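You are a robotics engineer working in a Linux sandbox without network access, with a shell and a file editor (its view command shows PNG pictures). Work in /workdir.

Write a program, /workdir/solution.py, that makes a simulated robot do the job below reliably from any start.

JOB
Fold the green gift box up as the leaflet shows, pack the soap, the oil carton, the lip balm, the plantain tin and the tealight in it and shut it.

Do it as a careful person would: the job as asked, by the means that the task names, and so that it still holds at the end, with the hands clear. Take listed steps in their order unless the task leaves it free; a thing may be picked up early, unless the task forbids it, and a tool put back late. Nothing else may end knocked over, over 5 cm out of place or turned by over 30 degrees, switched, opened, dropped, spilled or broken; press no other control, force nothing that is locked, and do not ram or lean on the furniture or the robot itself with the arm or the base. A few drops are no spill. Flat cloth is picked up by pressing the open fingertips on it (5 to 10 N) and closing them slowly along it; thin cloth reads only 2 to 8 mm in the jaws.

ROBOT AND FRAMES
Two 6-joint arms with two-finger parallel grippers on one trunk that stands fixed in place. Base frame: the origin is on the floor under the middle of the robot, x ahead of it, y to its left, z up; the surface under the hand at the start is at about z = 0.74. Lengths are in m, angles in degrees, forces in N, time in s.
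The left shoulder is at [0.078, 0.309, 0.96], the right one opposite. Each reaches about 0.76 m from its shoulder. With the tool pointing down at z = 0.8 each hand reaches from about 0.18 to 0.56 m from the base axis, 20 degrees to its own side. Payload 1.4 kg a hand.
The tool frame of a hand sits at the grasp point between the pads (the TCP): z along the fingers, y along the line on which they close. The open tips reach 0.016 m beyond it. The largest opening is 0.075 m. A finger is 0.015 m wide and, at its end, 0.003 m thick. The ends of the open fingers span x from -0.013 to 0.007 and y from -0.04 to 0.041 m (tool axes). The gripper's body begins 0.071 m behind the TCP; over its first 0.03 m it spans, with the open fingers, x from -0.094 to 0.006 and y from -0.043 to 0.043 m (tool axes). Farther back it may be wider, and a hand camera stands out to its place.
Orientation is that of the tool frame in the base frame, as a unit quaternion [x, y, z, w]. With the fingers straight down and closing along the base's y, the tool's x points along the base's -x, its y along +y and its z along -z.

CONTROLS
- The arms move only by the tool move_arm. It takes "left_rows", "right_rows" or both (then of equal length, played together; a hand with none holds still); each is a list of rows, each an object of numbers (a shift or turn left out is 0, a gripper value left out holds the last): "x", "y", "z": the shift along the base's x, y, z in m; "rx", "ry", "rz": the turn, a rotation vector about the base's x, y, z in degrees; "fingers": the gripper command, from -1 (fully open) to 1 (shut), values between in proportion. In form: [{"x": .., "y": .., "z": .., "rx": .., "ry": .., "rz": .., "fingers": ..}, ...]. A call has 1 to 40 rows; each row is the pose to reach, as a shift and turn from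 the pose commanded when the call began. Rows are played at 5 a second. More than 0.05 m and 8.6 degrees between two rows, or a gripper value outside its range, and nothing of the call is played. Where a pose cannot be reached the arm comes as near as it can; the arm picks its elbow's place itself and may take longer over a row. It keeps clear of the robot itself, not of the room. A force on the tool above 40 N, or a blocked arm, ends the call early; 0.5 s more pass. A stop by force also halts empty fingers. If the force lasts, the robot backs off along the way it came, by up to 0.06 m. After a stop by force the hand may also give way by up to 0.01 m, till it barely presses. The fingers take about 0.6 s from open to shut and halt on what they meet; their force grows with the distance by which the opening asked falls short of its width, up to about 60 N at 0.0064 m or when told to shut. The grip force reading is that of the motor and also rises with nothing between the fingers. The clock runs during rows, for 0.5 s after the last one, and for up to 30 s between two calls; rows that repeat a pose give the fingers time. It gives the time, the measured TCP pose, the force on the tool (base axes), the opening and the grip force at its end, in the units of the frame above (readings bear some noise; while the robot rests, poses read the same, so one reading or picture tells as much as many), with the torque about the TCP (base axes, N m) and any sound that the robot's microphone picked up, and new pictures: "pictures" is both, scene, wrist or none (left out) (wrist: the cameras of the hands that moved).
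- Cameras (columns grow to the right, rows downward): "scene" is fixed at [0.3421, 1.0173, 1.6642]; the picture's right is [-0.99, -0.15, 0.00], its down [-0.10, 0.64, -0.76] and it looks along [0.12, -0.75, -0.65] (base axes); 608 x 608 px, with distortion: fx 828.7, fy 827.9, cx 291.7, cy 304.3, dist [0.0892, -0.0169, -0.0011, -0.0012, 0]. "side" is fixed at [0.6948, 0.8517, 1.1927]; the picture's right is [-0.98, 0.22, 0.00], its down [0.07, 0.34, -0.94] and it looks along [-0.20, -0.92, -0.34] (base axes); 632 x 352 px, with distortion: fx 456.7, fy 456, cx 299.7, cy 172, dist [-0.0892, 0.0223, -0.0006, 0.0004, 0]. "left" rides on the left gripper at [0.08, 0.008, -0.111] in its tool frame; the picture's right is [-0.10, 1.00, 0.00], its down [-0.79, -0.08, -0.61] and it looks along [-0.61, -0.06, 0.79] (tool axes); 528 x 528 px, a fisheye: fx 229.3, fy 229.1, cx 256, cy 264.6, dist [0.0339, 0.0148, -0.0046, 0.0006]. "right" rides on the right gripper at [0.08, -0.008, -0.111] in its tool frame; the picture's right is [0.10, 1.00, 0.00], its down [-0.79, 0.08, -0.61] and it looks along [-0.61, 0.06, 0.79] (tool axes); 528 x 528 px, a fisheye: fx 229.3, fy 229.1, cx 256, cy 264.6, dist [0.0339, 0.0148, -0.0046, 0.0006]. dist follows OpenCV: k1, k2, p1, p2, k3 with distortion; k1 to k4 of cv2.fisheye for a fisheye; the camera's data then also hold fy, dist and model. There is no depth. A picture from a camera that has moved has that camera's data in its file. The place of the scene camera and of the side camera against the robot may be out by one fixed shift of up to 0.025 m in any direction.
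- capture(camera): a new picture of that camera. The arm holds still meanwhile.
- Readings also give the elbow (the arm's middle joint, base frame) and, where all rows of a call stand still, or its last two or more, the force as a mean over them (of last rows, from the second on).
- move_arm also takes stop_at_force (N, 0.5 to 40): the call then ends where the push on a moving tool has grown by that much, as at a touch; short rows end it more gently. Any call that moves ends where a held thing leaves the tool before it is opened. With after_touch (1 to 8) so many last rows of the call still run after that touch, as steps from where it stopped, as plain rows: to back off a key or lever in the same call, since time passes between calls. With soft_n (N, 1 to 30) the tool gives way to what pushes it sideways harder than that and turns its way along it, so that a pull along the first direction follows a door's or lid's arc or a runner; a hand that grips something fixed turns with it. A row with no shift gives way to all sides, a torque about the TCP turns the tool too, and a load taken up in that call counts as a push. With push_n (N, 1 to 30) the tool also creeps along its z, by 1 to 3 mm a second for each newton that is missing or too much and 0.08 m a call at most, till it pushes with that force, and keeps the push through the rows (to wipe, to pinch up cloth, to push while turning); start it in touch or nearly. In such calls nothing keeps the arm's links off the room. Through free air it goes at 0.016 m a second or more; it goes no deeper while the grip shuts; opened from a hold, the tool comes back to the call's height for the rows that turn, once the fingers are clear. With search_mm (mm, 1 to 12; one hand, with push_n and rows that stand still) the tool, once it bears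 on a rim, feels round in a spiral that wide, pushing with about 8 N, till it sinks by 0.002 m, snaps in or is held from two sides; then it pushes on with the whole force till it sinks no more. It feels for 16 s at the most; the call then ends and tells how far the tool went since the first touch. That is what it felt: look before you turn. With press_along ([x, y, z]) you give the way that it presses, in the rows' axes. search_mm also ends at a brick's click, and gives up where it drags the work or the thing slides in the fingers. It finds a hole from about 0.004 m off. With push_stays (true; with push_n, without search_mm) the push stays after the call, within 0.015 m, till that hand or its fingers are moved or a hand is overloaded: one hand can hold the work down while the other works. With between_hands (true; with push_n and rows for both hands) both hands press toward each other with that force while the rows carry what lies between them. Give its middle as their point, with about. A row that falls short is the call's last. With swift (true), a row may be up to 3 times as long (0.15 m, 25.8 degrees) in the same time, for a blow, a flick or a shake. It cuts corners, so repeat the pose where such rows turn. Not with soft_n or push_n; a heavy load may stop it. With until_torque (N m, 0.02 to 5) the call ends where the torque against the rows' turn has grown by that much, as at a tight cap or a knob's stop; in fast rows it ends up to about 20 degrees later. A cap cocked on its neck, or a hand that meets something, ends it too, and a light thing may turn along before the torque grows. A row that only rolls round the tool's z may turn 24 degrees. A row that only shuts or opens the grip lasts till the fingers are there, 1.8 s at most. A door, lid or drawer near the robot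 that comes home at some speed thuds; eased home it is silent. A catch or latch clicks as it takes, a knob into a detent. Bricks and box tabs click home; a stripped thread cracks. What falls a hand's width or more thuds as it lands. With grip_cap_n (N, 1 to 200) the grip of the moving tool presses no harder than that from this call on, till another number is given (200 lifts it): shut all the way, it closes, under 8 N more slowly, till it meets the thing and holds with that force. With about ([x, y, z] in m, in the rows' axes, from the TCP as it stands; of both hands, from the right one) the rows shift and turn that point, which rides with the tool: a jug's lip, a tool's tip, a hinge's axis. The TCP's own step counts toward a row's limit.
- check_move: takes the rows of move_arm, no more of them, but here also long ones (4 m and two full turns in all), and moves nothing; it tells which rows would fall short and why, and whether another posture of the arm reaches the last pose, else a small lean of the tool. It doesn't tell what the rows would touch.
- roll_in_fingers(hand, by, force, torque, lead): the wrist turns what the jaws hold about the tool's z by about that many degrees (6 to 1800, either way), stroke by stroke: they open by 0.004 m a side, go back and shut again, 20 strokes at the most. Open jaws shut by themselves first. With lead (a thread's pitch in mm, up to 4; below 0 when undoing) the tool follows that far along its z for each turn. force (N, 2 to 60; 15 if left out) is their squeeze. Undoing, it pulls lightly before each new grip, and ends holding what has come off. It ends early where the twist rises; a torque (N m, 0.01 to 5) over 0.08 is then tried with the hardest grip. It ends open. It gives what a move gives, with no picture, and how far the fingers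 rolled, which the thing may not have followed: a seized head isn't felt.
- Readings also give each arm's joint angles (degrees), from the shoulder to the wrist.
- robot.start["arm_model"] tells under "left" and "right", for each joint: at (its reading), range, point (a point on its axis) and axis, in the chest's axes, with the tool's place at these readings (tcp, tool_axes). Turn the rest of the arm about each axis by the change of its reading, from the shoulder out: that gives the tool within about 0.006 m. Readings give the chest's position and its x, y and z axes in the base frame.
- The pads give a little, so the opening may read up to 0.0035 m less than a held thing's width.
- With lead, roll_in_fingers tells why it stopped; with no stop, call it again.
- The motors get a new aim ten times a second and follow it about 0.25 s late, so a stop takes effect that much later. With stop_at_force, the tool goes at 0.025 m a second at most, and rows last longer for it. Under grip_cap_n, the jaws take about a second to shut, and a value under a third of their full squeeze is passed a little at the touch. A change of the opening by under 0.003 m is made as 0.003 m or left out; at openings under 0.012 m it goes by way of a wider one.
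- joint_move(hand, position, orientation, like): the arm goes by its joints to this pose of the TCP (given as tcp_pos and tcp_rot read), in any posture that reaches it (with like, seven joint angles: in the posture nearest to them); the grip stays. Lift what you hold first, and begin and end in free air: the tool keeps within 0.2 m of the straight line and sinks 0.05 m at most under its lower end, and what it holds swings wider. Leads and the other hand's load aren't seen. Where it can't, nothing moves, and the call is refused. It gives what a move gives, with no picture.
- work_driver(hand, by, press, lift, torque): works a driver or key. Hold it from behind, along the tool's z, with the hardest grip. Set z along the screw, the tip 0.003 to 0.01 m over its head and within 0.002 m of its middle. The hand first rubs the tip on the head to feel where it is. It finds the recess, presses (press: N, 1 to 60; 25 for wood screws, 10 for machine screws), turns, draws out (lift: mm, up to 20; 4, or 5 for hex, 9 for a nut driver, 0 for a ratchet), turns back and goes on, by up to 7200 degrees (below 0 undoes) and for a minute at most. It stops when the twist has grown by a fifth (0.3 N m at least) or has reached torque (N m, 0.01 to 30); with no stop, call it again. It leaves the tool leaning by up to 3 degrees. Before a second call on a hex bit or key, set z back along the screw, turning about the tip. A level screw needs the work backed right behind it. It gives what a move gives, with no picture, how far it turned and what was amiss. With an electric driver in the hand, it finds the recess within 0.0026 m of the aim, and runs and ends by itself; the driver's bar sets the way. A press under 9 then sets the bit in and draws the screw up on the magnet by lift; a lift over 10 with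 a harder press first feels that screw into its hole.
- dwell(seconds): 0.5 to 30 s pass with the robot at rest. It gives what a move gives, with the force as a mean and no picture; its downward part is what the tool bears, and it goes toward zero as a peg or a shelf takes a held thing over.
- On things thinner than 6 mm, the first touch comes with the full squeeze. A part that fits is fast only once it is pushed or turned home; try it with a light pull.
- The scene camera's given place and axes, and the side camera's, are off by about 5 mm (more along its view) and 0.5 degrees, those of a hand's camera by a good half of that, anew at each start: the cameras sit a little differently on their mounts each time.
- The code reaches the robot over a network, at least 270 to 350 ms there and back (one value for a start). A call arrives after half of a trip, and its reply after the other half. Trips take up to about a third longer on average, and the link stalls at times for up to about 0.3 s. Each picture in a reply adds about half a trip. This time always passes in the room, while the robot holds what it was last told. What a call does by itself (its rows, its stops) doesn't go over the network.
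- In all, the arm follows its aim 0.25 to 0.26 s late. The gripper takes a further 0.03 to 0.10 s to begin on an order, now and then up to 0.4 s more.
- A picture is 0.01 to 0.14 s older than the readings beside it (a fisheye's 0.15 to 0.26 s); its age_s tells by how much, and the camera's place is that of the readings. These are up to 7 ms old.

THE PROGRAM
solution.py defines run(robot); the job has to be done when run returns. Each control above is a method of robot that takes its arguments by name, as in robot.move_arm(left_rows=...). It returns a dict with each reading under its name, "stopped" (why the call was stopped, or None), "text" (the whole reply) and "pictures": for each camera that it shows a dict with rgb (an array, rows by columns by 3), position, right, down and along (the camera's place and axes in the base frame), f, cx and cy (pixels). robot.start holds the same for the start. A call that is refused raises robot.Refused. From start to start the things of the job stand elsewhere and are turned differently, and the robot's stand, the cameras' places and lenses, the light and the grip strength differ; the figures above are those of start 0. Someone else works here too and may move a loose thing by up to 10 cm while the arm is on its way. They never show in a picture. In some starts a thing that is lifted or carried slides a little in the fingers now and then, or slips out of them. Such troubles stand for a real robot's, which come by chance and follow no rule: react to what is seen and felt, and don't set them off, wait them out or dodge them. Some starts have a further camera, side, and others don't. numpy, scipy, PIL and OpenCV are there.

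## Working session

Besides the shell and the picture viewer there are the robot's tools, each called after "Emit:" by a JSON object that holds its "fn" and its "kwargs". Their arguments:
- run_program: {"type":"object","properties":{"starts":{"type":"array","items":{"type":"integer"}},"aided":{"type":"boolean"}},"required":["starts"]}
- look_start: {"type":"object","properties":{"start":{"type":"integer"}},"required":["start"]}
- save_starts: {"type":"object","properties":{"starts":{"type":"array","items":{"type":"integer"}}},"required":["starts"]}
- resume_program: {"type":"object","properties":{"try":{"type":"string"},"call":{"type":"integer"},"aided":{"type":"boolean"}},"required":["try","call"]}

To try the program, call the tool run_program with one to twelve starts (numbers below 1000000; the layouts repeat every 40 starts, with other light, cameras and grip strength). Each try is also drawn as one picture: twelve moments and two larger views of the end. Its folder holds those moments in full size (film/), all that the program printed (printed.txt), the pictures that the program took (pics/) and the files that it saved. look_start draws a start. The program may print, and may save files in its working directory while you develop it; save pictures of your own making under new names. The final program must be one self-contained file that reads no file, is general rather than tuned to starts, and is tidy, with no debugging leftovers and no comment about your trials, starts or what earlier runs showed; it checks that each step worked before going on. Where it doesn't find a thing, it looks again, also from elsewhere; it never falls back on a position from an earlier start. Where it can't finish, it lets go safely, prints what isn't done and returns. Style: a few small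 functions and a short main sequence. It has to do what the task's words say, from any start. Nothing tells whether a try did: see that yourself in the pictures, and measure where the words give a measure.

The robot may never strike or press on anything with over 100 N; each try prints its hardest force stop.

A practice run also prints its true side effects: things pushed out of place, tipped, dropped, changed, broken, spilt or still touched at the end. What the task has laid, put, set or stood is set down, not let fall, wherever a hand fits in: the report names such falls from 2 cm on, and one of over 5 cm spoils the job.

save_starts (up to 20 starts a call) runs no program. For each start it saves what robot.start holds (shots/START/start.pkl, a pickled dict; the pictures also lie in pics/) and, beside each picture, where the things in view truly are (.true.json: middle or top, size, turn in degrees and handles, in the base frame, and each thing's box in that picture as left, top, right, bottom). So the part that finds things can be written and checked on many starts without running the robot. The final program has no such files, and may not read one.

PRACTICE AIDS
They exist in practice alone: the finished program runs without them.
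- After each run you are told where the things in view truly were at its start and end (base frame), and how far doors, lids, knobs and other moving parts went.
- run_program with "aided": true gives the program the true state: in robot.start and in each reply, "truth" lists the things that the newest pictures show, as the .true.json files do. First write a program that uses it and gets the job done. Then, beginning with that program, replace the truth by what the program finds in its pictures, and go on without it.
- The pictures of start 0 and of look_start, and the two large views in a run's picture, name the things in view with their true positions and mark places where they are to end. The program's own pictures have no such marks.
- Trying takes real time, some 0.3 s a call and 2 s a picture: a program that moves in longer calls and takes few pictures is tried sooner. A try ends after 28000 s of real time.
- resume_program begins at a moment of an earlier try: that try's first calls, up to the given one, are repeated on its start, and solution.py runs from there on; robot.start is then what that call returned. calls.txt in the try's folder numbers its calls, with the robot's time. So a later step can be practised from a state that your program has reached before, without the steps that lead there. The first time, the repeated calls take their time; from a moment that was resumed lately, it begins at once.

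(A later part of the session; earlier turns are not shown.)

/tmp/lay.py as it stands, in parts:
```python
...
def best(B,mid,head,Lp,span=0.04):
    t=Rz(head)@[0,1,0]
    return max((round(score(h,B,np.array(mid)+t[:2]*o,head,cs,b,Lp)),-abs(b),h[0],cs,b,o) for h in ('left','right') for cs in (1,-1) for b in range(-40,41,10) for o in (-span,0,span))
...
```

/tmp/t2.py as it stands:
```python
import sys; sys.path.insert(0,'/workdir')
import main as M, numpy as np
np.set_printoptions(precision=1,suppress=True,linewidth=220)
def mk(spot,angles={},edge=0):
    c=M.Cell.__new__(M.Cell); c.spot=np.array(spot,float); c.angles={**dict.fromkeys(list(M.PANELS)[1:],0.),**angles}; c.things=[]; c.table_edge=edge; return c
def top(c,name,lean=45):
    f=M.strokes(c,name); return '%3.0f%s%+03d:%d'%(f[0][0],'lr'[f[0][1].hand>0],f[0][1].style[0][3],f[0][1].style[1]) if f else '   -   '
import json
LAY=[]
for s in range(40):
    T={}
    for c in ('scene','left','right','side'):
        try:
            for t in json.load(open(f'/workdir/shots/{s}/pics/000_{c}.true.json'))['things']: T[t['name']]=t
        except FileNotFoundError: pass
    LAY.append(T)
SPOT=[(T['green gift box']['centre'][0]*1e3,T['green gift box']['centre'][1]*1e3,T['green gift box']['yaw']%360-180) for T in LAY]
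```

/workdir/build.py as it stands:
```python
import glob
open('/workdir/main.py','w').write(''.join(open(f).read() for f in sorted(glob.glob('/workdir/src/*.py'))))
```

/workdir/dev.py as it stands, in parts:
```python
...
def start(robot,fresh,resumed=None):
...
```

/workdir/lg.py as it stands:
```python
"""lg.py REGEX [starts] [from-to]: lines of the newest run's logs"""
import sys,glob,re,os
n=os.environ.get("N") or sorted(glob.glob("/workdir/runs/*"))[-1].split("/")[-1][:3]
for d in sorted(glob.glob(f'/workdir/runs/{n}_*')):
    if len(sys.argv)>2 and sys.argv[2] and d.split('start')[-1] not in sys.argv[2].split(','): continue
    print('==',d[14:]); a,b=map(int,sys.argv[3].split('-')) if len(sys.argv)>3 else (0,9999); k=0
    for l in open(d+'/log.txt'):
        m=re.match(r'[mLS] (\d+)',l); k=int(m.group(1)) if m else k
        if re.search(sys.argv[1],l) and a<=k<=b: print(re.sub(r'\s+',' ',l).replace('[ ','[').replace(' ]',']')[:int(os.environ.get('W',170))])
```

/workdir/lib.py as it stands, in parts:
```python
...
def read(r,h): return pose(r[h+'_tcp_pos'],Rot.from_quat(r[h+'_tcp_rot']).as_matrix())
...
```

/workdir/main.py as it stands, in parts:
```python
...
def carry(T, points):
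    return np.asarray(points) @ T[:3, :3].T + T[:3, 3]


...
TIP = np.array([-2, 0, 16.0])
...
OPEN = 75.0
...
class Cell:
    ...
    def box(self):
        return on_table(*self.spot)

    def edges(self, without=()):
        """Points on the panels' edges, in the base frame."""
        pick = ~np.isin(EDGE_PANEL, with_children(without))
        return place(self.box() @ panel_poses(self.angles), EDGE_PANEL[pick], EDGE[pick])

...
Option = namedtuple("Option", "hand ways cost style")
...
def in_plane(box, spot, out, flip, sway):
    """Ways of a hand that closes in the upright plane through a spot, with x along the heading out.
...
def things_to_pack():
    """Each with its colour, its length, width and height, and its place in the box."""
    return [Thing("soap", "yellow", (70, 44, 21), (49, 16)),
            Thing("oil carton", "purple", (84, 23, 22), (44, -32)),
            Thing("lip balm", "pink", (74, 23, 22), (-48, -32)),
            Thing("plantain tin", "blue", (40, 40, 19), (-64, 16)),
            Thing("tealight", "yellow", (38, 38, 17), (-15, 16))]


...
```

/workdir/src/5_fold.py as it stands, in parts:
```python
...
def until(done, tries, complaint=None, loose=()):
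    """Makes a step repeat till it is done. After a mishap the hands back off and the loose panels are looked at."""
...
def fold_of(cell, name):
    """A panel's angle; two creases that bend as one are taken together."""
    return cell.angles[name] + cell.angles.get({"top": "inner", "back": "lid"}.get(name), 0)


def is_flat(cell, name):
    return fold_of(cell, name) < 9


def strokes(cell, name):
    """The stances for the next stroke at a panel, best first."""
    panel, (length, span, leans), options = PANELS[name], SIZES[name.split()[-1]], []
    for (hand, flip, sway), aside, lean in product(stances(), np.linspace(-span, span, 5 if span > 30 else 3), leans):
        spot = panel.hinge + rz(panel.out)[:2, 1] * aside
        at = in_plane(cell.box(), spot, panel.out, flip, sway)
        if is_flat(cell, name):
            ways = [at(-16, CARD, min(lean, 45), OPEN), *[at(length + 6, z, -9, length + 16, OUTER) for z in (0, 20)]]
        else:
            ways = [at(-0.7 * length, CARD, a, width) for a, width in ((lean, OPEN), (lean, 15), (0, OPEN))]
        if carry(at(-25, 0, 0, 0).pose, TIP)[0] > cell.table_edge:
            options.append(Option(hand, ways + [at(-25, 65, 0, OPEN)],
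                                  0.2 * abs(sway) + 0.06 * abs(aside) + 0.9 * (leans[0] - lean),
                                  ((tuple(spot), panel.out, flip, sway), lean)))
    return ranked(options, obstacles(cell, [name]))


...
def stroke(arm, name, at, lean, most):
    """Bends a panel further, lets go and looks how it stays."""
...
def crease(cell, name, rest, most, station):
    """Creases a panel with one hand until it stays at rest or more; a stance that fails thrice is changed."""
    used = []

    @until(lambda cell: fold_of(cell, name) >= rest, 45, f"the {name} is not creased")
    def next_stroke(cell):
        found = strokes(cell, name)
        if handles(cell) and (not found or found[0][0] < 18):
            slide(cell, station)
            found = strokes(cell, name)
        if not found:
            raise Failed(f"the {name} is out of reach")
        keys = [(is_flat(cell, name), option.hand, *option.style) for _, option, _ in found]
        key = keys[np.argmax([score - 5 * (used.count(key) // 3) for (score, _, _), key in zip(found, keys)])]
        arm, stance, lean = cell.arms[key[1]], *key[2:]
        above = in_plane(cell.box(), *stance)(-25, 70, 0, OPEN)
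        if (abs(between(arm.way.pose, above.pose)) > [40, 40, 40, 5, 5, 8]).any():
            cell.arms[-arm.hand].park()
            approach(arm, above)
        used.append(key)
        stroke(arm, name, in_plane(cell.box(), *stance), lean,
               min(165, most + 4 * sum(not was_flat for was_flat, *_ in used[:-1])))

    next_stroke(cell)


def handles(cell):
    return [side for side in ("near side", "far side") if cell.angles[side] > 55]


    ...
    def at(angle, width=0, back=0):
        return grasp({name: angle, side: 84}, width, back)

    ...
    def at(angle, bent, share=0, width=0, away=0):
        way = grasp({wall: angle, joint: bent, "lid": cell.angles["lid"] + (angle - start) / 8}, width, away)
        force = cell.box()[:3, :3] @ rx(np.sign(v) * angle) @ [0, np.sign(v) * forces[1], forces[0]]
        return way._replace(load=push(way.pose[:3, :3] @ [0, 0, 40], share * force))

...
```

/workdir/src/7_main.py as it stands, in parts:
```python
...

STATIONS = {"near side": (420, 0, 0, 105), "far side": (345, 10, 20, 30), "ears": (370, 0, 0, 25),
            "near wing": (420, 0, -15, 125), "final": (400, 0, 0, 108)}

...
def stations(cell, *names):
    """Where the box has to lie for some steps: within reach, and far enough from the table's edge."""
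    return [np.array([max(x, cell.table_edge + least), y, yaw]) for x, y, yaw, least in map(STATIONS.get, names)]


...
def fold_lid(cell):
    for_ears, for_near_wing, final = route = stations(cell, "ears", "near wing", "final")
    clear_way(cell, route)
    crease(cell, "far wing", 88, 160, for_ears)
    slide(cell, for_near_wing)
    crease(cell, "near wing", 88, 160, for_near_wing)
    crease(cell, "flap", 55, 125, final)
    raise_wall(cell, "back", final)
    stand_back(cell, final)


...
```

```bash
cd /workdir; python3 - <<'E'
def sub(p,*pairs):
    s=open(p).read()
    for a,b in pairs:
        assert s.count(a)==1,(p,a,s.count(a)); s=s.replace(a,b)
    open(p,'w').write(s)
sub('src/5_fold.py',
('''        if carry(at(-25, 0, 0, 0).pose, TIP)[0] > cell.table_edge:
            options.append(Option(hand, ways + [at(-25, 65, 0, OPEN)],
                                  0.2 * abs(sway) + 0.06 * abs(aside) + 0.9 * (leans[0] - lean),
                                  ((tuple(spot), panel.out, flip, sway), lean)))
''','''        overhang = max(0, cell.table_edge - carry(at(-25, 0, 0, 0).pose, TIP)[0])
        cost = 0.2 * abs(sway) + 0.06 * abs(aside) + 0.9 * (leans[0] - lean) + overhang
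        options.append(Option(hand, ways + [at(-25, 65, 0, OPEN)], cost, ((tuple(spot), panel.out, flip, sway), lean)))
'''),
('''    """Creases a panel with one hand until it stays at rest or more; a stance that fails thrice is changed."""
    used = []

    @until(lambda cell: fold_of(cell, name) >= rest, 45, f"the {name} is not creased")
''','''    """Creases a panel with one hand until it stays at rest, or nearly so stroke after stroke.

    A stance that has been used thrice gives way to the next best.
    """
    used, before = [], []

    def is_creased(cell):
        return fold_of(cell, name) >= rest - min(4, sum(angle > rest - 6 for angle in before))

    @until(is_creased, 45, f"the {name} is not creased")
'''),
('''        used.append(key)
        stroke(arm, name, in_plane(cell.box(), *stance), lean,
               min(165, most + 4 * sum(not was_flat for was_flat, *_ in used[:-1])))
''','''        further = 4 * sum(angle >= 9 for angle in before)
        used.append(key)
        before.append(fold_of(cell, name))
        stroke(arm, name, in_plane(cell.box(), *stance), lean, min(165, most + further))
'''))
E
python3 build.py; cat > /tmp/q9.py <<'E'
exec(open('/tmp/t2.py').read())
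for y,p in ((0,0),(0,20),(0,-20),(-10,-20),(-30,-20),(30,20),(0,-30),(0,30)):
    print(y,p,end=' ')
    for x in (385,400,420,440,465):
        c=mk((x,y,p),{'near side':70},170); print(x,top(c,'near side'),end=' | ')
    print()
for s in range(40):
    T=LAY[s]; c=mk(SPOT[s]); c.table_edge=min(c.edges()[:,0].min()+12,*[t['centre'][0]*1e3-25 for k,t in T.items() if k in('soap','oil carton','lip balm','plantain tin','tealight')])
    print(s,'x%.0f e%.0f'%(SPOT[s][0],c.table_edge),top(c,'near side'),top(c,'far side'),end='\n' if s%3==2 else ' | ')
E
python3 /tmp/q9.py; W=200 python3 lg.py '^[mL]' 12 17-24
```

```text
0 0 385  16l+20:36 | 400  16l+20:36 | 420  15l+20:36 | 440  14l+30:36 | 465   8l+30:36 | 
0 20 385  26l+10:45 | 400  25l+10:45 | 420  21l+20:45 | 440  21l+20:45 | 465  18l+20:45 | 
0 -20 385  26r-10:45 | 400  25r-10:45 | 420  21r-20:45 | 440  21r-20:45 | 465  18r-20:45 | 
-10 -20 385  26r-10:45 | 400  25r-10:45 | 420  21r-20:45 | 440  21r-20:45 | 465  18r-20:45 | 
-30 -20 385  26r-10:45 | 400  25r-10:45 | 420  21r-20:45 | 440  21r-20:45 | 465  18r-20:45 | 
30 20 385  26l+10:45 | 400  25l+10:45 | 420  21l+20:45 | 440  21l+20:45 | 465  18l+20:45 | 
0 -30 385  26r-10:45 | 400  26r-10:45 | 420  26r-10:45 | 440  25r-10:45 | 465  21r-20:45 | 
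0 30 385  26l+10:45 | 400  26l+10:45 | 420  26l+10:45 | 440  25l+10:45 | 465  21l+20:45 | 
0 x472 e289  21r-20:45   9r+30:45 | 1 x490 e340  14r-20:36    -    | 2 x429 e284  18l+20:45   5l-40:36
3 x477 e314  16r-20:36    -    | 4 x455 e283  21r-20:45   6r+40:45 | 5 x418 e249  21r-20:45  15r+20:45
6 x405 e249  21r-20:45  12r+30:45 | 7 x479 e328  16l+20:36    -    | 8 x491 e328  15r-20:36    -   
9 x495 e357   9l+30:36    -    | 10 x368 e204  28l+00:45  27l+00:45 | 11 x426 e270  18r-20:45   4r+40:36
12 x411 e267  21l+20:45   6l-40:36 | 13 x447 e288  19l+20:45   6l-40:45 | 14 x489 e349  14r-30:36    -   
15 x524 e355  13r-30:36    -    | 16 x435 e285  18r-20:45   5r+40:45 | 17 x380 e240   8l+10:45  14l-30:45
18 x461 e315  16l+20:36    -    | 19 x448 e302  16r-20:36    -    | 20 x339 e181  -1r-20:45  26l-10:45
21 x422 e265  23l+10:45  21l-20:45 | 22 x469 e332  14l+30:36    -    | 23 x318 e155   1l-10:45  28l+00:45
24 x398 e199  27r+00:45  26r+10:45 | 25 x420 e219  23r-10:45  14r+30:45 | 26 x463 e325  14l+30:36    -   
27 x434 e292  16r-20:36   4r+40:45 | 28 x413 e267  21r-20:45  13r+30:45 | 29 x331 e192    -     28l+00:45
30 x381 e235  11r-10:45  18r+20:45 | 31 x424 e274  17l+10:36    -    | 32 x470 e309  18l+20:45   4l-40:36
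33 x431 e293  16l+20:36   0l-40:45 | 34 x405 e236  23r-10:45  15r+20:45 | 35 x476 e338  14l+30:36    -   
36 x394 e205  26r-10:45  26r+10:45 | 37 x451 e285  21r-20:45   6r+40:36 | 38 x477 e332  16l+20:36    -   
39 x367 e227   4l+00:45  23l-10:45 | == 088_start12
L 17 approach<next_stroke l 500 d[-1.1 -3.7 0.1] err [-0.3 0.2 -0.1 -0.3 -0.7 -3.4] 
m 18 t35 move<prise l (-128 4 9) e(5 -4 4) w63 g0 
m 19 t36 settle<prise l (-122 1 11) e(-1 -1 2) w63 g0 
m 20 t40 move<prise l (-122 3 0) e(8 -2 1) w63 g0 
m 21 t42 move<prise l (-120 0 5) e(6 0 -3) w58 g6 STOP stopped in row 1 (left hand): the force on th 
m 22 t43 move<stroke l (-121 -0 6) e(1 1 -1) w74 g0 box(414 -19 5) 
m 23 t45 move<stroke l (-109 -5 67) e(-5 5 0) w74 g0 
```

```bash
cd /workdir; python3 - <<'E'
def sub(p,*pairs):
    s=open(p).read()
    for a,b in pairs:
        assert s.count(a)==1,(p,a,s.count(a)); s=s.replace(a,b)
    open(p,'w').write(s)
sub('src/5_fold.py',
('4 * sum(angle >= 9 for angle in before)','4 * sum(angle > 35 for angle in before)'),
('cost = 0.2 * abs(sway) + 0.06','cost = sway_cost * abs(sway) + 0.06'),
('''SIZES[name.split()[-1]], []
''','''SIZES[name.split()[-1]], []
    sway_cost = 0.5 if is_flat(cell, name) and "far" in name else 0.2
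'''))
sub('src/7_main.py',('"near side": (420, 0, 0, 105)','"near side": (400, 10, 20, 90)'),('"flap", 55, 125','"flap", 55, 122'),('(420, 0, -15, 125)','(420, 0, -15, 128)'))
E
python3 build.py; cat > solution.py <<'E'
import sys; sys.path.insert(0,'/workdir')
import dev, main as M, numpy as np
def run(robot): dev.start(robot,M.run,None)
E
cat > /tmp/q9.py <<'E'
exec(open('/tmp/t2.py').read())
A={'near side':89,'far side':89,'near front ear':90,'far front ear':90,'near back ear':86,'far back ear':86,'front':89,'top':90,'inner':89}
for e in (160,250,300,330,357):
    c=mk((0,0,0),{},e); S=dict(zip(M.STATIONS,M.stations(c,*M.STATIONS)))
    print(e,top(mk(S['near side'],{'near side':70},e),'near side'),top(mk(S['near side'],{'far side':70},e),'near side'),top(mk(S['far side'],{'near side':84},e),'far side'),top(mk(S['ears'],A,e),'far wing'),top(mk(S['near wing'],A,e),'near wing'),top(mk(S['near wing'],{**A,'near wing':40},e),'near wing'),top(mk(S['near wing'],{**A,'near wing':90},e),'flap'),top(mk(S['near wing'],{**A,'near wing':90,'flap':30},e),'flap'))
E
python3 /tmp/q9.py
```

```text
160  25l+10:45  26l+10:45  27l+00:45  28r+00:45  28r+00:45  26r-10:45  28r+00:45  26r+10:45
250  25l+10:45  26l+10:45  27l+00:45  28r+00:45  28r+00:45  26r-10:45  28r+00:45  26r+10:45
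300  25l+10:45  26l+10:45  27l+00:45  28r+00:45  27r+00:45  26r-10:45  26r+00:45  26r+10:45
330  21l+20:45  25l+10:45  26l+00:45  28r+00:45  25r-10:45  21r-20:45  26r+10:45  26r+10:45
357  21l+20:45  21l+20:45  21l-10:45  28r+00:45  21r-20:45  18r-10:36  26r+10:45  23r+10:45
```

Emit:
{"fn": "run_program", "kwargs": {"starts": [9,17,23,55,65,69,50,72,60,41,62,79], "aided": true}}

```text
start 9: the program ran to its end; ended at 2207 s after 989 calls; force stops 0; side effects: none; picture: runs/089_start9/film.png
truly, at the start (base frame, m): green gift box middle [0.495, 0.099, 0.741], turned 179.0 degrees; soap middle [0.488, 0.404, 0.75], turned -78.0 degrees; green gift box inside top [0.495, 0.097, 0.743], turned 179.0 degrees; oil carton middle [0.49, -0.421, 0.751], turned -178.0 degrees; lip balm middle [0.514, -0.318, 0.751], turned -112.0 degrees; plantain tin middle [0.484, 0.324, 0.749], turned 115.0 degrees; tealight middle [0.589, 0.324, 0.748], turned -91.0 degrees; lid middle [0.28, 0.76, 0.974], turned -140.0 degrees; lavender oil bottle middle [0.28, 0.76, 0.94], turned -140.0 degrees; green gift box right lid wing middle [0.376, -0.079, 0.741], turned to 0.0 degrees (shut 90.0, open 0.0); green gift box right back ear middle [0.367, 0.011, 0.741], turned to 0.0 degrees (shut 90.0, open 0.0); lid middle [0.28, 0.83, 0.974], turned 180.0 degrees; eucalyptus oil bottle middle [0.28, 0.83, 0.94], turned 180.0 degrees; green gift box right side middle [0.369, 0.102, 0.741], turned to 0.0 degrees (shut 90.0, open 0.0); green gift box lid middle [0.492, -0.078, 0.741], turned to -0.0 degrees (shut 90.0, open 0.0); green gift box lid flap middle [0.49, -0.16, 0.741], turned to 0.0 degrees (shut 90.0, open 0.0)
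truly, at the end (base frame, m): green gift box middle [0.469, 0.007, 0.741], turned -180.0 degrees; green gift box inside top [0.469, 0.006, 0.743], turned -180.0 degrees; oil carton middle [0.506, -0.026, 0.754], turned -90.0 degrees; lip balm middle [0.421, -0.025, 0.754], turned -90.0 degrees; plantain tin middle [0.403, 0.026, 0.752], turned 104.0 degrees; tealight middle [0.453, 0.028, 0.751], turned 162.0 degrees; lid middle [0.28, 0.76, 0.974], turned -140.0 degrees; lavender oil bottle middle [0.28, 0.76, 0.94], turned -140.0 degrees; lid middle [0.28, 0.83, 0.974], turned 180.0 degrees; eucalyptus oil bottle middle [0.28, 0.83, 0.94], turned 180.0 degrees; green gift box right front ear middle [0.397, 0.071, 0.766], turned to 89.6 degrees (shut 90.0, open 0.0)
truly, parts that move: green gift box right lid wing turns from 90 (shut) to 0 (open) degrees: 0 at the start, 0 to 153.6 on the way, 91 at the end; green gift box right back ear turns from 90 (shut) to 0 (open) degrees: 0 at the start, -18.3 to 149.5 on the way, 89.4 at the end; green gift box right side turns from 90 (shut) to 0 (open) degrees: 0 at the start, 0 to 142.7 on the way, 89.8 at the end; green gift box lid turns from 90 (shut) to 0 (open) degrees: -0 at the start, -0.2 to 95.4 on the way, 95.4 at the end; green gift box lid flap turns from 90 (shut) to 0 (open) degrees: 0 at the start, 0 to 119.5 on the way, 84.2 at the end; green gift box right front ear turns from 90 (shut) to 0 (open) degrees: -0 at the start, -18.4 to 149.8 on the way, 89.6 at the end; green gift box inner wall turns from 90 (shut) to 0 (open) degrees: -0 at the start, -4.3 to 110 on the way, 87 at the end; green gift box wall top turns from 90 (shut) to 0 (open) degrees: -0 at the start, -0.6 to 133.6 on the way, 92.2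 at the end
The box is folded, packed and shut.

start 17: the program ran to its end; ended at 2267 s after 1058 calls; force stops 2, the hardest at 40 N; side effects: none; picture: runs/089_start17/film.png
truly, at the start (base frame, m): green gift box middle [0.38, -0.008, 0.741], turned -177.0 degrees; soap middle [0.382, 0.375, 0.75], turned -3.0 degrees; green gift box inside top [0.38, -0.01, 0.743], turned -177.0 degrees; oil carton middle [0.304, -0.481, 0.751], turned -119.0 degrees; lip balm middle [0.398, -0.369, 0.751], turned 54.0 degrees; plantain tin middle [0.309, 0.232, 0.749], turned 159.0 degrees; tealight middle [0.422, 0.267, 0.748], turned -64.0 degrees; green gift box lid middle [0.39, -0.185, 0.741], turned to -0.0 degrees (shut 90.0, open 0.0); green gift box inner wall middle [0.372, 0.138, 0.741], turned to -0.0 degrees (shut 90.0, open 0.0); green gift box wall top middle [0.373, 0.111, 0.741], turned to -0.0 degrees (shut 90.0, open 0.0); green gift box back wall middle [0.385, -0.099, 0.741], turned to -0.0 degrees (shut 90.0, open 0.0); green gift box right front ear middle [0.249, 0.077, 0.741], turned to -0.0 degrees (shut 90.0, open 0.0); green gift box front wall middle [0.375, 0.083, 0.741], turned to -0.0 degrees (shut 90.0, open 0.0); green gift box right lid wing middle [0.275, -0.195, 0.741], turned to 0.0 degrees (shut 90.0, open 0.0); green gift box lid flap middle [0.395, -0.267, 0.741], turned to 0.0 degrees (shut 90.0, open 0.0); green gift box right back ear middle [0.26, -0.106, 0.741], turned to 0.0 degrees (shut 90.0, open 0.0)
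truly, at the end (base frame, m): green gift box middle [0.406, 0.027, 0.741], turned 179.0 degrees; soap middle [0.448, 0.041, 0.753], turned -91.0 degrees; green gift box inside top [0.406, 0.025, 0.743], turned 179.0 degrees; oil carton middle [0.447, -0.013, 0.754], turned -91.0 degrees; lip balm middle [0.356, -0.01, 0.754], turned 90.0 degrees; plantain tin middle [0.34, 0.044, 0.752], turned 150.0 degrees; tealight middle [0.39, 0.043, 0.751], turned -72.0 degrees; lid middle [0.13, 0.71, 0.974], turned -140.0 degrees; green gift box right front ear middle [0.335, 0.091, 0.766], turned to 89.6 degrees (shut 90.0, open 0.0); green gift box wall top middle [0.407, 0.09, 0.79], turned to 94.3 degrees (shut 90.0, open 0.0); green gift box front wall middle [0.407, 0.093, 0.766], turned to 89.4 degrees (shut 90.0, open 0.0); green gift box inner wall middle [0.407, 0.086, 0.766], turned to 84.9 degrees (shut 90.0, open 0.0); green gift box lid flap middle [0.407, 0.082, 0.764], turned to 84.2 degrees (shut 90.0, open 0.0)
truly, parts that move: green gift box lid turns from 90 (shut) to 0 (open) degrees: -0 at the start, -0.1 to 95.5 on the way, 95.4 at the end; green gift box inner wall turns from 90 (shut) to 0 (open) degrees: -0 at the start, -0.4 to 111.1 on the way, 84.9 at the end; green gift box wall top turns from 90 (shut) to 0 (open) degrees: -0 at the start, -0.4 to 125.9 on the way, 94.3 at the end; green gift box back wall turns from 90 (shut) to 0 (open) degrees: -0 at the start, -1 to 90.5 on the way, 87.6 at the end; green gift box right front ear turns from 90 (shut) to 0 (open) degrees: -0 at the start, -17.6 to 149.9 on the way, 89.6 at the end; green gift box front wall turns from 90 (shut) to 0 (open) degrees: -0 at the start, -0.3 to 90.6 on the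 way, 89.4 at the end; green gift box right lid wing turns from 90 (shut) to 0 (open) degrees: 0 at the start, 0 to 146.7 on the way, 87.9 at the end; green gift box lid flap turns from 90 (shut) to 0 (open) degrees: 0 at the start, 0 to 122.2 on the way, 84.2 at the end
The box is folded, packed and shut.

start 23: the program ran to its end; ended at 1614 s after 756 calls; force stops 0; side effects: none; picture: runs/089_start23/film.png
truly, at the start (base frame, m): green gift box middle [0.318, 0.046, 0.741], turned -158.0 degrees; soap middle [0.326, 0.35, 0.75], turned -95.0 degrees; green gift box inside top [0.319, 0.044, 0.743], turned -158.0 degrees; oil carton middle [0.308, -0.407, 0.751], turned -61.0 degrees; lip balm middle [0.296, -0.325, 0.751], turned 49.0 degrees; plantain tin middle [0.243, 0.257, 0.749], turned -135.0 degrees; tealight middle [0.402, 0.271, 0.748], turned -81.0 degrees; green gift box front wall middle [0.284, 0.13, 0.741], turned to -0.0 degrees (shut 90.0, open 0.0); green gift box wall top middle [0.274, 0.156, 0.741], turned to -0.0 degrees (shut 90.0, open 0.0); green gift box inner wall middle [0.264, 0.182, 0.741], turned to -0.0 degrees (shut 90.0, open 0.0); green gift box left front ear middle [0.401, 0.178, 0.741], turned to -0.0 degrees (shut 90.0, open 0.0); green gift box left side middle [0.435, 0.092, 0.741], turned to 0.0 degrees (shut 90.0, open 0.0); green gift box right front ear middle [0.167, 0.085, 0.741], turned to -0.0 degrees (shut 90.0, open 0.0); green gift box right side middle [0.201, -0.001, 0.741], turned to 0.0 degrees (shut 90.0, open 0.0); green gift box back wall middle [0.352, -0.039, 0.741], turned to -0.0 degrees (shut 90.0, open 0.0); green gift box left back ear middle [0.469, 0.008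, 0.741], turned to 0.0 degrees (shut 90.0, open 0.0)
truly, at the end (base frame, m): green gift box middle [0.4, 0.005, 0.741], turned -180.0 degrees; soap middle [0.446, 0.024, 0.753], turned -90.0 degrees; green gift box inside top [0.4, 0.003, 0.743], turned -180.0 degrees; oil carton middle [0.439, -0.027, 0.754], turned -90.0 degrees; lip balm middle [0.358, -0.028, 0.754], turned 89.0 degrees; plantain tin middle [0.208, 0.189, 0.749], turned -132.0 degrees; tealight middle [0.402, 0.271, 0.748], turned -81.0 degrees; lid middle [0.08, 0.71, 0.974], turned -140.0 degrees; lavender oil bottle middle [0.08, 0.71, 0.94], turned -140.0 degrees; desk fan middle [0.341, 0.775, 1.099], turned -176.0 degrees; green gift box lid flap middle [0.401, -0.142, 0.903], turned to 60.6 degrees (shut 90.0, open 0.0); green gift box right lid wing middle [0.305, -0.11, 0.843], turned to 92.1 degrees (shut 90.0, open 0.0); green gift box lid middle [0.401, -0.124, 0.832], turned to 15.2 degrees (shut 90.0, open 0.0); lid middle [0.08, 0.78, 0.974], turned 180.0 degrees; eucalyptus oil bottle middle [0.08, 0.78, 0.94], turned 180.0 degrees; desk fan vanes middle [0.338, 0.817, 1.165], turned to 0.0 degrees (shut 0.0, open 180.0)
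truly, parts that move: green gift box front wall turns from 90 (shut) to 0 (open) degrees: -0 at the start, -1.5 to 90.7 on the way, 89.4 at the end; green gift box wall top turns from 90 (shut) to 0 (open) degrees: -0 at the start, -0.7 to 133.7 on the way, 94.9 at the end; green gift box inner wall turns from 90 (shut) to 0 (open) degrees: -0 at the start, -0.9 to 104.6 on the way, 84.2 at the end; green gift box left front ear turns from 90 (shut) to 0 (open) degrees: -0 at the start, -13.8 to 149.7 on the way, 89.6 at the end; green gift box left side turns from 90 (shut) to 0 (open) degrees: 0 at the start, 0 to 141.2 on the way, 89.8 at the end; green gift box right front ear turns from 90 (shut) to 0 (open) degrees: -0 at the start, -22.3 to 149.8 on the way, 89.6 at the end; green gift box right side turns from 90 (shut) to 0 (open) degrees: 0 at the start, 0 to 144.1 on the way, 89.8 at the end; green gift box back wall turns from 90 (shut) to 0 (open) degrees: -0 at the start, -1 to 46.8 on the way, 46.7 at the end
Stopped because the plantain tin is not in the box. Not done: packing, shutting.

start 55: the program ran to its end; ended at 829 s after 321 calls; force stops 1, the hardest at 40 N; side effects: gift box left side is still touched; picture: runs/089_start55/film.png
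truly, at the start (base frame, m): green gift box middle [0.524, 0.043, 0.741], turned 167.0 degrees; soap middle [0.502, 0.336, 0.75], turned 148.0 degrees; green gift box inside top [0.524, 0.041, 0.743], turned 167.0 degrees; oil carton middle [0.504, -0.427, 0.751], turned -79.0 degrees; lip balm middle [0.555, -0.339, 0.751], turned 77.0 degrees; plantain tin middle [0.45, 0.24, 0.749], turned 6.0 degrees; tealight middle [0.606, 0.264, 0.748], turned 114.0 degrees; lavender oil bottle middle [0.28, 0.71, 0.94], turned -140.0 degrees; lid middle [0.28, 0.71, 0.974], turned -140.0 degrees; green gift box right lid wing middle [0.372, -0.107, 0.741], turned to 0.0 degrees (shut 90.0, open 0.0); eucalyptus oil bottle middle [0.28, 0.78, 0.94], turned 180.0 degrees; green gift box right back ear middle [0.381, -0.017, 0.741], turned to 0.0 degrees (shut 90.0, open 0.0); green gift box lid flap middle [0.467, -0.209, 0.741], turned to 0.0 degrees (shut 90.0, open 0.0); green gift box lid middle [0.485, -0.13, 0.741], turned to -0.0 degrees (shut 90.0, open 0.0); green gift box back wall middle [0.504, -0.046, 0.741], turned to -0.0 degrees (shut 90.0, open 0.0); green gift box right side middle [0.401, 0.071, 0.741], turned to 0.0 degrees (shut 90.0, open 0.0)
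truly, at the end (base frame, m): green gift box middle [0.12, 0.238, 0.099], turned 65.0 degrees; soap middle [0.502, 0.336, 0.75], turned 148.0 degrees; green gift box inside top [0.121, 0.237, 0.098], turned 65.0 degrees; oil carton middle [0.504, -0.427, 0.751], turned -79.0 degrees; lip balm middle [0.555, -0.339, 0.751], turned 77.0 degrees; plantain tin middle [0.441, 0.27, 0.749], turned 7.0 degrees; tealight middle [0.606, 0.264, 0.748], turned 114.0 degrees; lid middle [0.28, 0.71, 0.974], turned -140.0 degrees; lavender oil bottle middle [0.28, 0.71, 0.94], turned -140.0 degrees
truly, parts that move: green gift box right lid wing turns from 90 (shut) to 0 (open) degrees: 0 at the start, 0 to 0.1 on the way, 0.1 at the end; green gift box right back ear turns from 90 (shut) to 0 (open) degrees: 0 at the start, -9.6 to 149.7 on the way, 82 at the end; green gift box lid flap turns from 90 (shut) to 0 (open) degrees: 0 at the start, 0 to 0.2 on the way, 0.2 at the end; green gift box lid turns from 90 (shut) to 0 (open) degrees: -0 at the start, -0.2 to 1 on the way, 0 at the end; green gift box back wall turns from 90 (shut) to 0 (open) degrees: -0 at the start, -1 to 0.2 on the way, -0 at the end; green gift box right side turns from 90 (shut) to 0 (open) degrees: 0 at the start, 0 to 139.2 on the way, 82.1 at the end; green gift box right front ear turns from 90 (shut) to 0 (open) degrees: -0 at the start, -9.7 to 149.8 on the way, 82.2 at the end; green gift box inner wall turns from 90 (shut) to 0 (open) degrees: -0 at the start, -0.5 to 0.8 on the way, -0.5 at the end
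Stopped because the box is out of reach. Not done: locking the front wall, folding the lid, packing, shutting.

start 65: the program ran to its end; ended at 1773 s after 772 calls; force stops 1, the hardest at 40 N; side effects: none; picture: runs/089_start65/film.png
truly, at the start (base frame, m): green gift box middle [0.42, 0.094, 0.741], turned 155.0 degrees; soap middle [0.385, 0.466, 0.75], turned 81.0 degrees; green gift box inside top [0.419, 0.092, 0.743], turned 155.0 degrees; oil carton middle [0.388, -0.366, 0.751], turned 86.0 degrees; lip balm middle [0.452, -0.229, 0.751], turned 84.0 degrees; plantain tin middle [0.377, 0.353, 0.749], turned -5.0 degrees; tealight middle [0.504, 0.344, 0.748], turned -77.0 degrees; green gift box right lid wing middle [0.24, -0.022, 0.741], turned to 0.0 degrees (shut 90.0, open 0.0); green gift box lid middle [0.346, -0.068, 0.741], turned to -0.0 degrees (shut 90.0, open 0.0); green gift box lid flap middle [0.312, -0.142, 0.741], turned to 0.0 degrees (shut 90.0, open 0.0); green gift box right front ear middle [0.344, 0.23, 0.741], turned to -0.0 degrees (shut 90.0, open 0.0); green gift box back wall middle [0.382, 0.011, 0.741], turned to -0.0 degrees (shut 90.0, open 0.0); green gift box right back ear middle [0.267, 0.064, 0.741], turned to 0.0 degrees (shut 90.0, open 0.0); green gift box right side middle [0.305, 0.146, 0.741], turned to 0.0 degrees (shut 90.0, open 0.0); green gift box left lid wing middle [0.449, -0.118, 0.741], turned to 0.0 degrees (shut 90.0, open 0.0); green gift box front wall middle [0.458, 0.177, 0.741], turned to -0.0 degrees (shut 90.0, open 0.0)
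truly, at the end (base frame, m): green gift box middle [0.403, 0.004, 0.741], turned 179.0 degrees; soap middle [0.448, 0.021, 0.753], turned 90.0 degrees; green gift box inside top [0.403, 0.003, 0.743], turned 179.0 degrees; oil carton middle [0.444, -0.03, 0.754], turned 89.0 degrees; lip balm middle [0.355, -0.027, 0.754], turned 89.0 degrees; plantain tin middle [0.34, 0.026, 0.752], turned 0.0 degrees; tealight middle [0.504, 0.344, 0.748], turned -77.0 degrees; green gift box lid flap middle [0.401, -0.146, 0.901], turned to 60.9 degrees (shut 90.0, open 0.0); green gift box right lid wing middle [0.305, -0.111, 0.842], turned to 92.2 degrees (shut 90.0, open 0.0); green gift box lid middle [0.401, -0.127, 0.83], turned to 15.3 degrees (shut 90.0, open 0.0); green gift box left lid wing middle [0.497, -0.113, 0.842], turned to 95.2 degrees (shut 90.0, open 0.0); green gift box right back ear middle [0.328, -0.06, 0.766], turned to 86.4 degrees (shut 90.0, open 0.0); green gift box back wall middle [0.402, -0.079, 0.759], turned to 45.5 degrees (shut 90.0, open 0.0); green gift box right front ear middle [0.331, 0.069, 0.766], turned to 89.6 degrees (shut 90.0, open 0.0); green gift box wall top middle [0.404, 0.068, 0.79], turned to 94.3 degrees (shut 90.0, open 0.0); green gift box front wall middle [0.404, 0.071, 0.766], turned to 89.4 degrees (shut 90.0, open 0.0)
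truly, parts that move: green gift box right lid wing turns from 90 (shut) to 0 (open) degrees: 0 at the start, 0 to 154.3 on the way, 92.2 at the end; green gift box lid turns from 90 (shut) to 0 (open) degrees: -0 at the start, -0.6 to 32.9 on the way, 15.3 at the end; green gift box lid flap turns from 90 (shut) to 0 (open) degrees: 0 at the start, 0 to 120.1 on the way, 60.9 at the end; green gift box right front ear turns from 90 (shut) to 0 (open) degrees: -0 at the start, -5.4 to 149.3 on the way, 89.6 at the end; green gift box back wall turns from 90 (shut) to 0 (open) degrees: -0 at the start, -0.7 to 46.9 on the way, 45.5 at the end; green gift box right back ear turns from 90 (shut) to 0 (open) degrees: 0 at the start, -5.4 to 149.2 on the way, 86.4 at the end; green gift box right side turns from 90 (shut) to 0 (open) degrees: 0 at the start, 0 to 137.2 on the way, 89.8 at the end; green gift box left lid wing turns from 90 (shut) to 0 (open) degrees: 0 at the start, 0 to 159.4 on the way, 95.2 at the end
Stopped because stopped in row 5 (right hand): the arm was blocked; the commanded pose is now the measured one. Not done: packing, shutting.

start 69: the program ran to its end; ended at 2198 s after 1001 calls; force stops 0; side effects: none; picture: runs/089_start69/film.png
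truly, at the start (base frame, m): green gift box middle [0.331, 0.074, 0.741], turned 178.0 degrees; soap middle [0.33, 0.386, 0.75], turned -94.0 degrees; green gift box inside top [0.331, 0.073, 0.743], turned 178.0 degrees; oil carton middle [0.3, -0.388, 0.751], turned -107.0 degrees; lip balm middle [0.316, -0.319, 0.751], turned -71.0 degrees; plantain tin middle [0.244, 0.282, 0.749], turned -63.0 degrees; tealight middle [0.395, 0.325, 0.748], turned -88.0 degrees; green gift box inner wall middle [0.337, 0.221, 0.741], turned to -0.0 degrees (shut 90.0, open 0.0); green gift box wall top middle [0.336, 0.193, 0.741], turned to -0.0 degrees (shut 90.0, open 0.0); green gift box front wall middle [0.335, 0.165, 0.741], turned to -0.0 degrees (shut 90.0, open 0.0); green gift box left front ear middle [0.461, 0.162, 0.741], turned to -0.0 degrees (shut 90.0, open 0.0); green gift box left side middle [0.457, 0.069, 0.741], turned to 0.0 degrees (shut 90.0, open 0.0); green gift box right front ear middle [0.209, 0.172, 0.741], turned to -0.0 degrees (shut 90.0, open 0.0); green gift box right lid wing middle [0.209, -0.101, 0.741], turned to 0.0 degrees (shut 90.0, open 0.0); green gift box lid middle [0.324, -0.103, 0.741], turned to -0.0 degrees (shut 90.0, open 0.0); green gift box right back ear middle [0.202, -0.011, 0.741], turned to 0.0 degrees (shut 90.0, open 0.0)
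truly, at the end (base frame, m): green gift box middle [0.403, 0.007, 0.741], turned -180.0 degrees; soap middle [0.449, 0.027, 0.753], turned -89.0 degrees; green gift box inside top [0.403, 0.005, 0.743], turned -180.0 degrees; oil carton middle [0.444, -0.028, 0.754], turned -90.0 degrees; lip balm middle [0.356, -0.029, 0.754], turned -90.0 degrees; plantain tin middle [0.335, 0.026, 0.752], turned -27.0 degrees; tealight middle [0.385, 0.025, 0.751], turned -86.0 degrees; green gift box right front ear middle [0.33, 0.07, 0.766], turned to 89.6 degrees (shut 90.0, open 0.0); green gift box wall top middle [0.403, 0.07, 0.79], turned to 91.6 degrees (shut 90.0, open 0.0); green gift box front wall middle [0.403, 0.074, 0.766], turned to 89.4 degrees (shut 90.0, open 0.0); green gift box right back ear middle [0.329, -0.057, 0.766], turned to 89.4 degrees (shut 90.0, open 0.0); green gift box inner wall middle [0.403, 0.067, 0.766], turned to 87.9 degrees (shut 90.0, open 0.0)
truly, parts that move: green gift box inner wall turns from 90 (shut) to 0 (open) degrees: -0 at the start, -4.5 to 106 on the way, 87.9 at the end; green gift box wall top turns from 90 (shut) to 0 (open) degrees: -0 at the start, -0.4 to 135.7 on the way, 91.6 at the end; green gift box front wall turns from 90 (shut) to 0 (open) degrees: -0 at the start, -0.9 to 91.5 on the way, 89.4 at the end; green gift box left front ear turns from 90 (shut) to 0 (open) degrees: -0 at the start, -25.6 to 150.1 on the way, 89.6 at the end; green gift box left side turns from 90 (shut) to 0 (open) degrees: 0 at the start, 0 to 145.3 on the way, 89.4 at the end; green gift box right front ear turns from 90 (shut) to 0 (open) degrees: -0 at the start, -6.5 to 150 on the way, 89.6 at the end; green gift box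 right lid wing turns from 90 (shut) to 0 (open) degrees: 0 at the start, 0 to 152.8 on the way, 90.3 at the end; green gift box lid turns from 90 (shut) to 0 (open) degrees: -0 at the start, -0.1 to 95.5 on the way, 95.5 at the end
The box is folded, packed and shut.

start 50: the program ran to its end; ended at 1934 s after 885 calls; force stops 0; side effects: none; picture: runs/089_start50/film.png
truly, at the start (base frame, m): green gift box middle [0.368, 0.067, 0.741], turned -156.0 degrees; soap middle [0.343, 0.476, 0.75], turned -112.0 degrees; green gift box inside top [0.369, 0.066, 0.743], turned -156.0 degrees; oil carton middle [0.345, -0.355, 0.751], turned -115.0 degrees; lip balm middle [0.351, -0.254, 0.751], turned 80.0 degrees; plantain tin middle [0.317, 0.368, 0.749], turned -71.0 degrees; tealight middle [0.41, 0.323, 0.748], turned -178.0 degrees; green gift box right back ear middle [0.29, -0.066, 0.741], turned to 0.0 degrees (shut 90.0, open 0.0); green gift box right side middle [0.253, 0.017, 0.741], turned to 0.0 degrees (shut 90.0, open 0.0); green gift box right lid wing middle [0.336, -0.144, 0.741], turned to 0.0 degrees (shut 90.0, open 0.0); green gift box inner wall middle [0.309, 0.202, 0.741], turned to -0.0 degrees (shut 90.0, open 0.0); green gift box wall top middle [0.32, 0.176, 0.741], turned to -0.0 degrees (shut 90.0, open 0.0); green gift box back wall middle [0.405, -0.016, 0.741], turned to -0.0 degrees (shut 90.0, open 0.0); green gift box front wall middle [0.331, 0.151, 0.741], turned to -0.0 degrees (shut 90.0, open 0.0); green gift box right front ear middle [0.216, 0.101, 0.741], turned to -0.0 degrees (shut 90.0, open 0.0); green gift box lid middle [0.44, -0.095, 0.741], turned to -0.0 degrees (shut 90.0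, open 0.0)
truly, at the end (base frame, m): green gift box middle [0.399, 0.014, 0.741], turned -179.0 degrees; soap middle [0.447, 0.037, 0.753], turned -88.0 degrees; green gift box inside top [0.399, 0.012, 0.743], turned -179.0 degrees; oil carton middle [0.437, -0.02, 0.754], turned -89.0 degrees; lip balm middle [0.351, -0.023, 0.754], turned 91.0 degrees; plantain tin middle [0.333, 0.029, 0.752], turned -80.0 degrees; tealight middle [0.385, 0.032, 0.751], turned -178.0 degrees; lid middle [0.13, 0.81, 0.974], turned -140.0 degrees; lavender oil bottle middle [0.13, 0.81, 0.94], turned -140.0 degrees; green gift box wall top middle [0.397, 0.077, 0.79], turned to 94.2 degrees (shut 90.0, open 0.0); green gift box front wall middle [0.397, 0.08, 0.766], turned to 89.4 degrees (shut 90.0, open 0.0); green gift box inner wall middle [0.397, 0.073, 0.766], turned to 85.0 degrees (shut 90.0, open 0.0); green gift box lid flap middle [0.397, 0.069, 0.764], turned to 84.2 degrees (shut 90.0, open 0.0); green gift box right back ear middle [0.326, -0.052, 0.766], turned to 89.4 degrees (shut 90.0, open 0.0); desk fan middle [0.391, 0.875, 1.099], turned -176.0 degrees
truly, parts that move: green gift box right back ear turns from 90 (shut) to 0 (open) degrees: 0 at the start, -9.5 to 149.1 on the way, 89.4 at the end; green gift box right side turns from 90 (shut) to 0 (open) degrees: 0 at the start, 0 to 139.1 on the way, 89.8 at the end; green gift box right lid wing turns from 90 (shut) to 0 (open) degrees: 0 at the start, 0 to 162 on the way, 92.7 at the end; green gift box inner wall turns from 90 (shut) to 0 (open) degrees: -0 at the start, -3.5 to 108.1 on the way, 85 at the end; green gift box wall top turns from 90 (shut) to 0 (open) degrees: -0 at the start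, -0.5 to 120 on the way, 94.2 at the end; green gift box back wall turns from 90 (shut) to 0 (open) degrees: -0 at the start, -0.5 to 90.5 on the way, 87.6 at the end; green gift box front wall turns from 90 (shut) to 0 (open) degrees: -0 at the start, -2.1 to 92 on the way, 89.4 at the end; green gift box right front ear turns from 90 (shut) to 0 (open) degrees: -0 at the start, -9.5 to 150.1 on the way, 89.6 at the end
The box is folded, packed and shut.

start 72: the program ran to its end; ended at 2003 s after 856 calls; force stops 2, the hardest at 40 N; side effects: none; picture: runs/089_start72/film.png
truly, at the start (base frame, m): green gift box middle [0.47, -0.08, 0.741], turned -160.0 degrees; soap middle [0.492, 0.285, 0.75], turned -93.0 degrees; green gift box inside top [0.471, -0.082, 0.743], turned -160.0 degrees; oil carton middle [0.451, -0.507, 0.751], turned -61.0 degrees; lip balm middle [0.447, -0.418, 0.751], turned 21.0 degrees; plantain tin middle [0.402, 0.221, 0.749], turned -106.0 degrees; tealight middle [0.498, 0.179, 0.748], turned 116.0 degrees; green gift box right back ear middle [0.383, -0.208, 0.741], turned to 0.0 degrees (shut 90.0, open 0.0); lid middle [0.23, 0.66, 0.974], turned -140.0 degrees; green gift box right lid wing middle [0.423, -0.289, 0.741], turned to 0.0 degrees (shut 90.0, open 0.0); lavender oil bottle middle [0.23, 0.66, 0.94], turned -140.0 degrees; green gift box right side middle [0.352, -0.123, 0.741], turned to 0.0 degrees (shut 90.0, open 0.0); green gift box back wall middle [0.501, -0.166, 0.741], turned to -0.0 degrees (shut 90.0, open 0.0); green gift box lid middle [0.531, -0.247, 0.741], turned to -0.0 degrees (shut 90.0, open 0.0); green gift box right front ear middle [0.32, -0.036, 0.741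], turned to -0.0 degrees (shut 90.0, open 0.0); lid middle [0.23, 0.73, 0.974], turned 180.0 degrees
truly, at the end (base frame, m): green gift box middle [0.42, 0.007, 0.741], turned -180.0 degrees; green gift box inside top [0.42, 0.006, 0.743], turned -180.0 degrees; oil carton middle [0.458, -0.026, 0.754], turned -91.0 degrees; lid middle [0.23, 0.66, 0.974], turned -140.0 degrees; lavender oil bottle middle [0.23, 0.66, 0.94], turned -140.0 degrees; lid middle [0.23, 0.73, 0.974], turned 180.0 degrees; eucalyptus oil bottle middle [0.23, 0.73, 0.94], turned 180.0 degrees; desk fan middle [0.491, 0.725, 1.099], turned -176.0 degrees; desk fan speed dial middle [0.486, 0.795, 0.947], turned to 0.0 degrees (shut 0.0, open 120.0); desk fan vanes middle [0.488, 0.766, 1.165], turned to 0.0 degrees (shut 0.0, open 180.0); green gift box wall top middle [0.42, 0.071, 0.79], turned to 93.7 degrees (shut 90.0, open 0.0); green gift box front wall middle [0.42, 0.074, 0.766], turned to 89.4 degrees (shut 90.0, open 0.0); green gift box right back ear middle [0.346, -0.056, 0.766], turned to 89.4 degrees (shut 90.0, open 0.0)
truly, parts that move: green gift box right back ear turns from 90 (shut) to 0 (open) degrees: 0 at the start, -12.8 to 149 on the way, 89.4 at the end; green gift box right lid wing turns from 90 (shut) to 0 (open) degrees: 0 at the start, 0 to 158.9 on the way, 94.1 at the end; green gift box right side turns from 90 (shut) to 0 (open) degrees: 0 at the start, 0 to 140.7 on the way, 89.8 at the end; green gift box back wall turns from 90 (shut) to 0 (open) degrees: -0 at the start, -0.6 to 90.5 on the way, 87.5 at the end; green gift box lid turns from 90 (shut) to 0 (open) degrees: -0 at the start, -0.2 to 95.4 on the way, 94.2 at the end; green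 gift box right front ear turns from 90 (shut) to 0 (open) degrees: -0 at the start, -12.9 to 149.8 on the way, 89.6 at the end; green gift box lid flap turns from 90 (shut) to 0 (open) degrees: 0 at the start, 0 to 126.7 on the way, 85.4 at the end; green gift box inner wall turns from 90 (shut) to 0 (open) degrees: -0 at the start, -4.2 to 109.6 on the way, 85.4 at the end
The box is folded, packed and shut.

start 60: the program ran to its end; ended at 3124 s after 1422 calls; force stops 1, the hardest at 40 N; side effects: none; picture: runs/089_start60/film.png
truly, at the start (base frame, m): green gift box middle [0.339, -0.024, 0.741], turned -164.0 degrees; soap middle [0.305, 0.312, 0.75], turned 79.0 degrees; green gift box inside top [0.34, -0.026, 0.743], turned -164.0 degrees; oil carton middle [0.31, -0.473, 0.751], turned -177.0 degrees; lip balm middle [0.294, -0.369, 0.751], turned 132.0 degrees; plantain tin middle [0.295, 0.231, 0.749], turned 93.0 degrees; tealight middle [0.392, 0.223, 0.748], turned -104.0 degrees; green gift box inner wall middle [0.3, 0.117, 0.741], turned to -0.0 degrees (shut 90.0, open 0.0); green gift box wall top middle [0.307, 0.09, 0.741], turned to -0.0 degrees (shut 90.0, open 0.0); green gift box lid middle [0.387, -0.195, 0.741], turned to -0.0 degrees (shut 90.0, open 0.0); green gift box right lid wing middle [0.277, -0.229, 0.741], turned to 0.0 degrees (shut 90.0, open 0.0); green gift box front wall middle [0.314, 0.064, 0.741], turned to -0.0 degrees (shut 90.0, open 0.0); green gift box back wall middle [0.364, -0.112, 0.741], turned to -0.0 degrees (shut 90.0, open 0.0); green gift box lid flap middle [0.409, -0.273, 0.741], turned to 0.0 degrees (shut 90.0, open 0.0); green gift box right back ear middle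 [0.242, -0.146, 0.741], turned to 0.0 degrees (shut 90.0, open 0.0); green gift box left front ear middle [0.436, 0.099, 0.741], turned to -0.0 degrees (shut 90.0, open 0.0)
truly, at the end (base frame, m): green gift box middle [0.401, 0.01, 0.741], turned -180.0 degrees; soap middle [0.447, 0.03, 0.753], turned 90.0 degrees; green gift box inside top [0.401, 0.008, 0.743], turned -180.0 degrees; plantain tin middle [0.333, 0.027, 0.752], turned 93.0 degrees; tealight middle [0.387, 0.026, 0.751], turned -107.0 degrees; lid middle [0.08, 0.71, 0.974], turned -140.0 degrees; lavender oil bottle middle [0.08, 0.71, 0.94], turned -140.0 degrees; desk fan middle [0.341, 0.775, 1.099], turned -176.0 degrees; lid middle [0.08, 0.78, 0.974], turned 180.0 degrees; eucalyptus oil bottle middle [0.08, 0.78, 0.94], turned 180.0 degrees; green gift box wall top middle [0.401, 0.073, 0.79], turned to 94.3 degrees (shut 90.0, open 0.0); green gift box front wall middle [0.401, 0.077, 0.766], turned to 89.4 degrees (shut 90.0, open 0.0); green gift box inner wall middle [0.401, 0.07, 0.766], turned to 84.9 degrees (shut 90.0, open 0.0); green gift box right back ear middle [0.327, -0.054, 0.766], turned to 89.4 degrees (shut 90.0, open 0.0); green gift box lid flap middle [0.401, 0.065, 0.764], turned to 84.3 degrees (shut 90.0, open 0.0)
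truly, parts that move: green gift box inner wall turns from 90 (shut) to 0 (open) degrees: -0 at the start, -3.7 to 109.9 on the way, 84.9 at the end; green gift box wall top turns from 90 (shut) to 0 (open) degrees: -0 at the start, -0.6 to 128.4 on the way, 94.3 at the end; green gift box lid turns from 90 (shut) to 0 (open) degrees: -0 at the start, -0.2 to 95.5 on the way, 95.3 at the end; green gift box right lid wing turns from 90 (shut) to 0 (open) degrees: 0 at the start, 0 to 158.5 on the way, 93.7 at the end; green gift box front wall turns from 90 (shut) to 0 (open) degrees: -0 at the start, -0.8 to 91.6 on the way, 89.4 at the end; green gift box back wall turns from 90 (shut) to 0 (open) degrees: -0 at the start, -0.5 to 90.5 on the way, 87.6 at the end; green gift box lid flap turns from 90 (shut) to 0 (open) degrees: 0 at the start, 0 to 117.2 on the way, 84.3 at the end; green gift box right back ear turns from 90 (shut) to 0 (open) degrees: 0 at the start, -21.2 to 149.6 on the way, 89.4 at the end
The box is folded, packed and shut.

start 41: the program ran to its end; ended at 2139 s after 972 calls; force stops 0; side effects: gift oil was dropped, not set down; oil carton was let fall 9 cm into its place; picture: runs/089_start41/film.png
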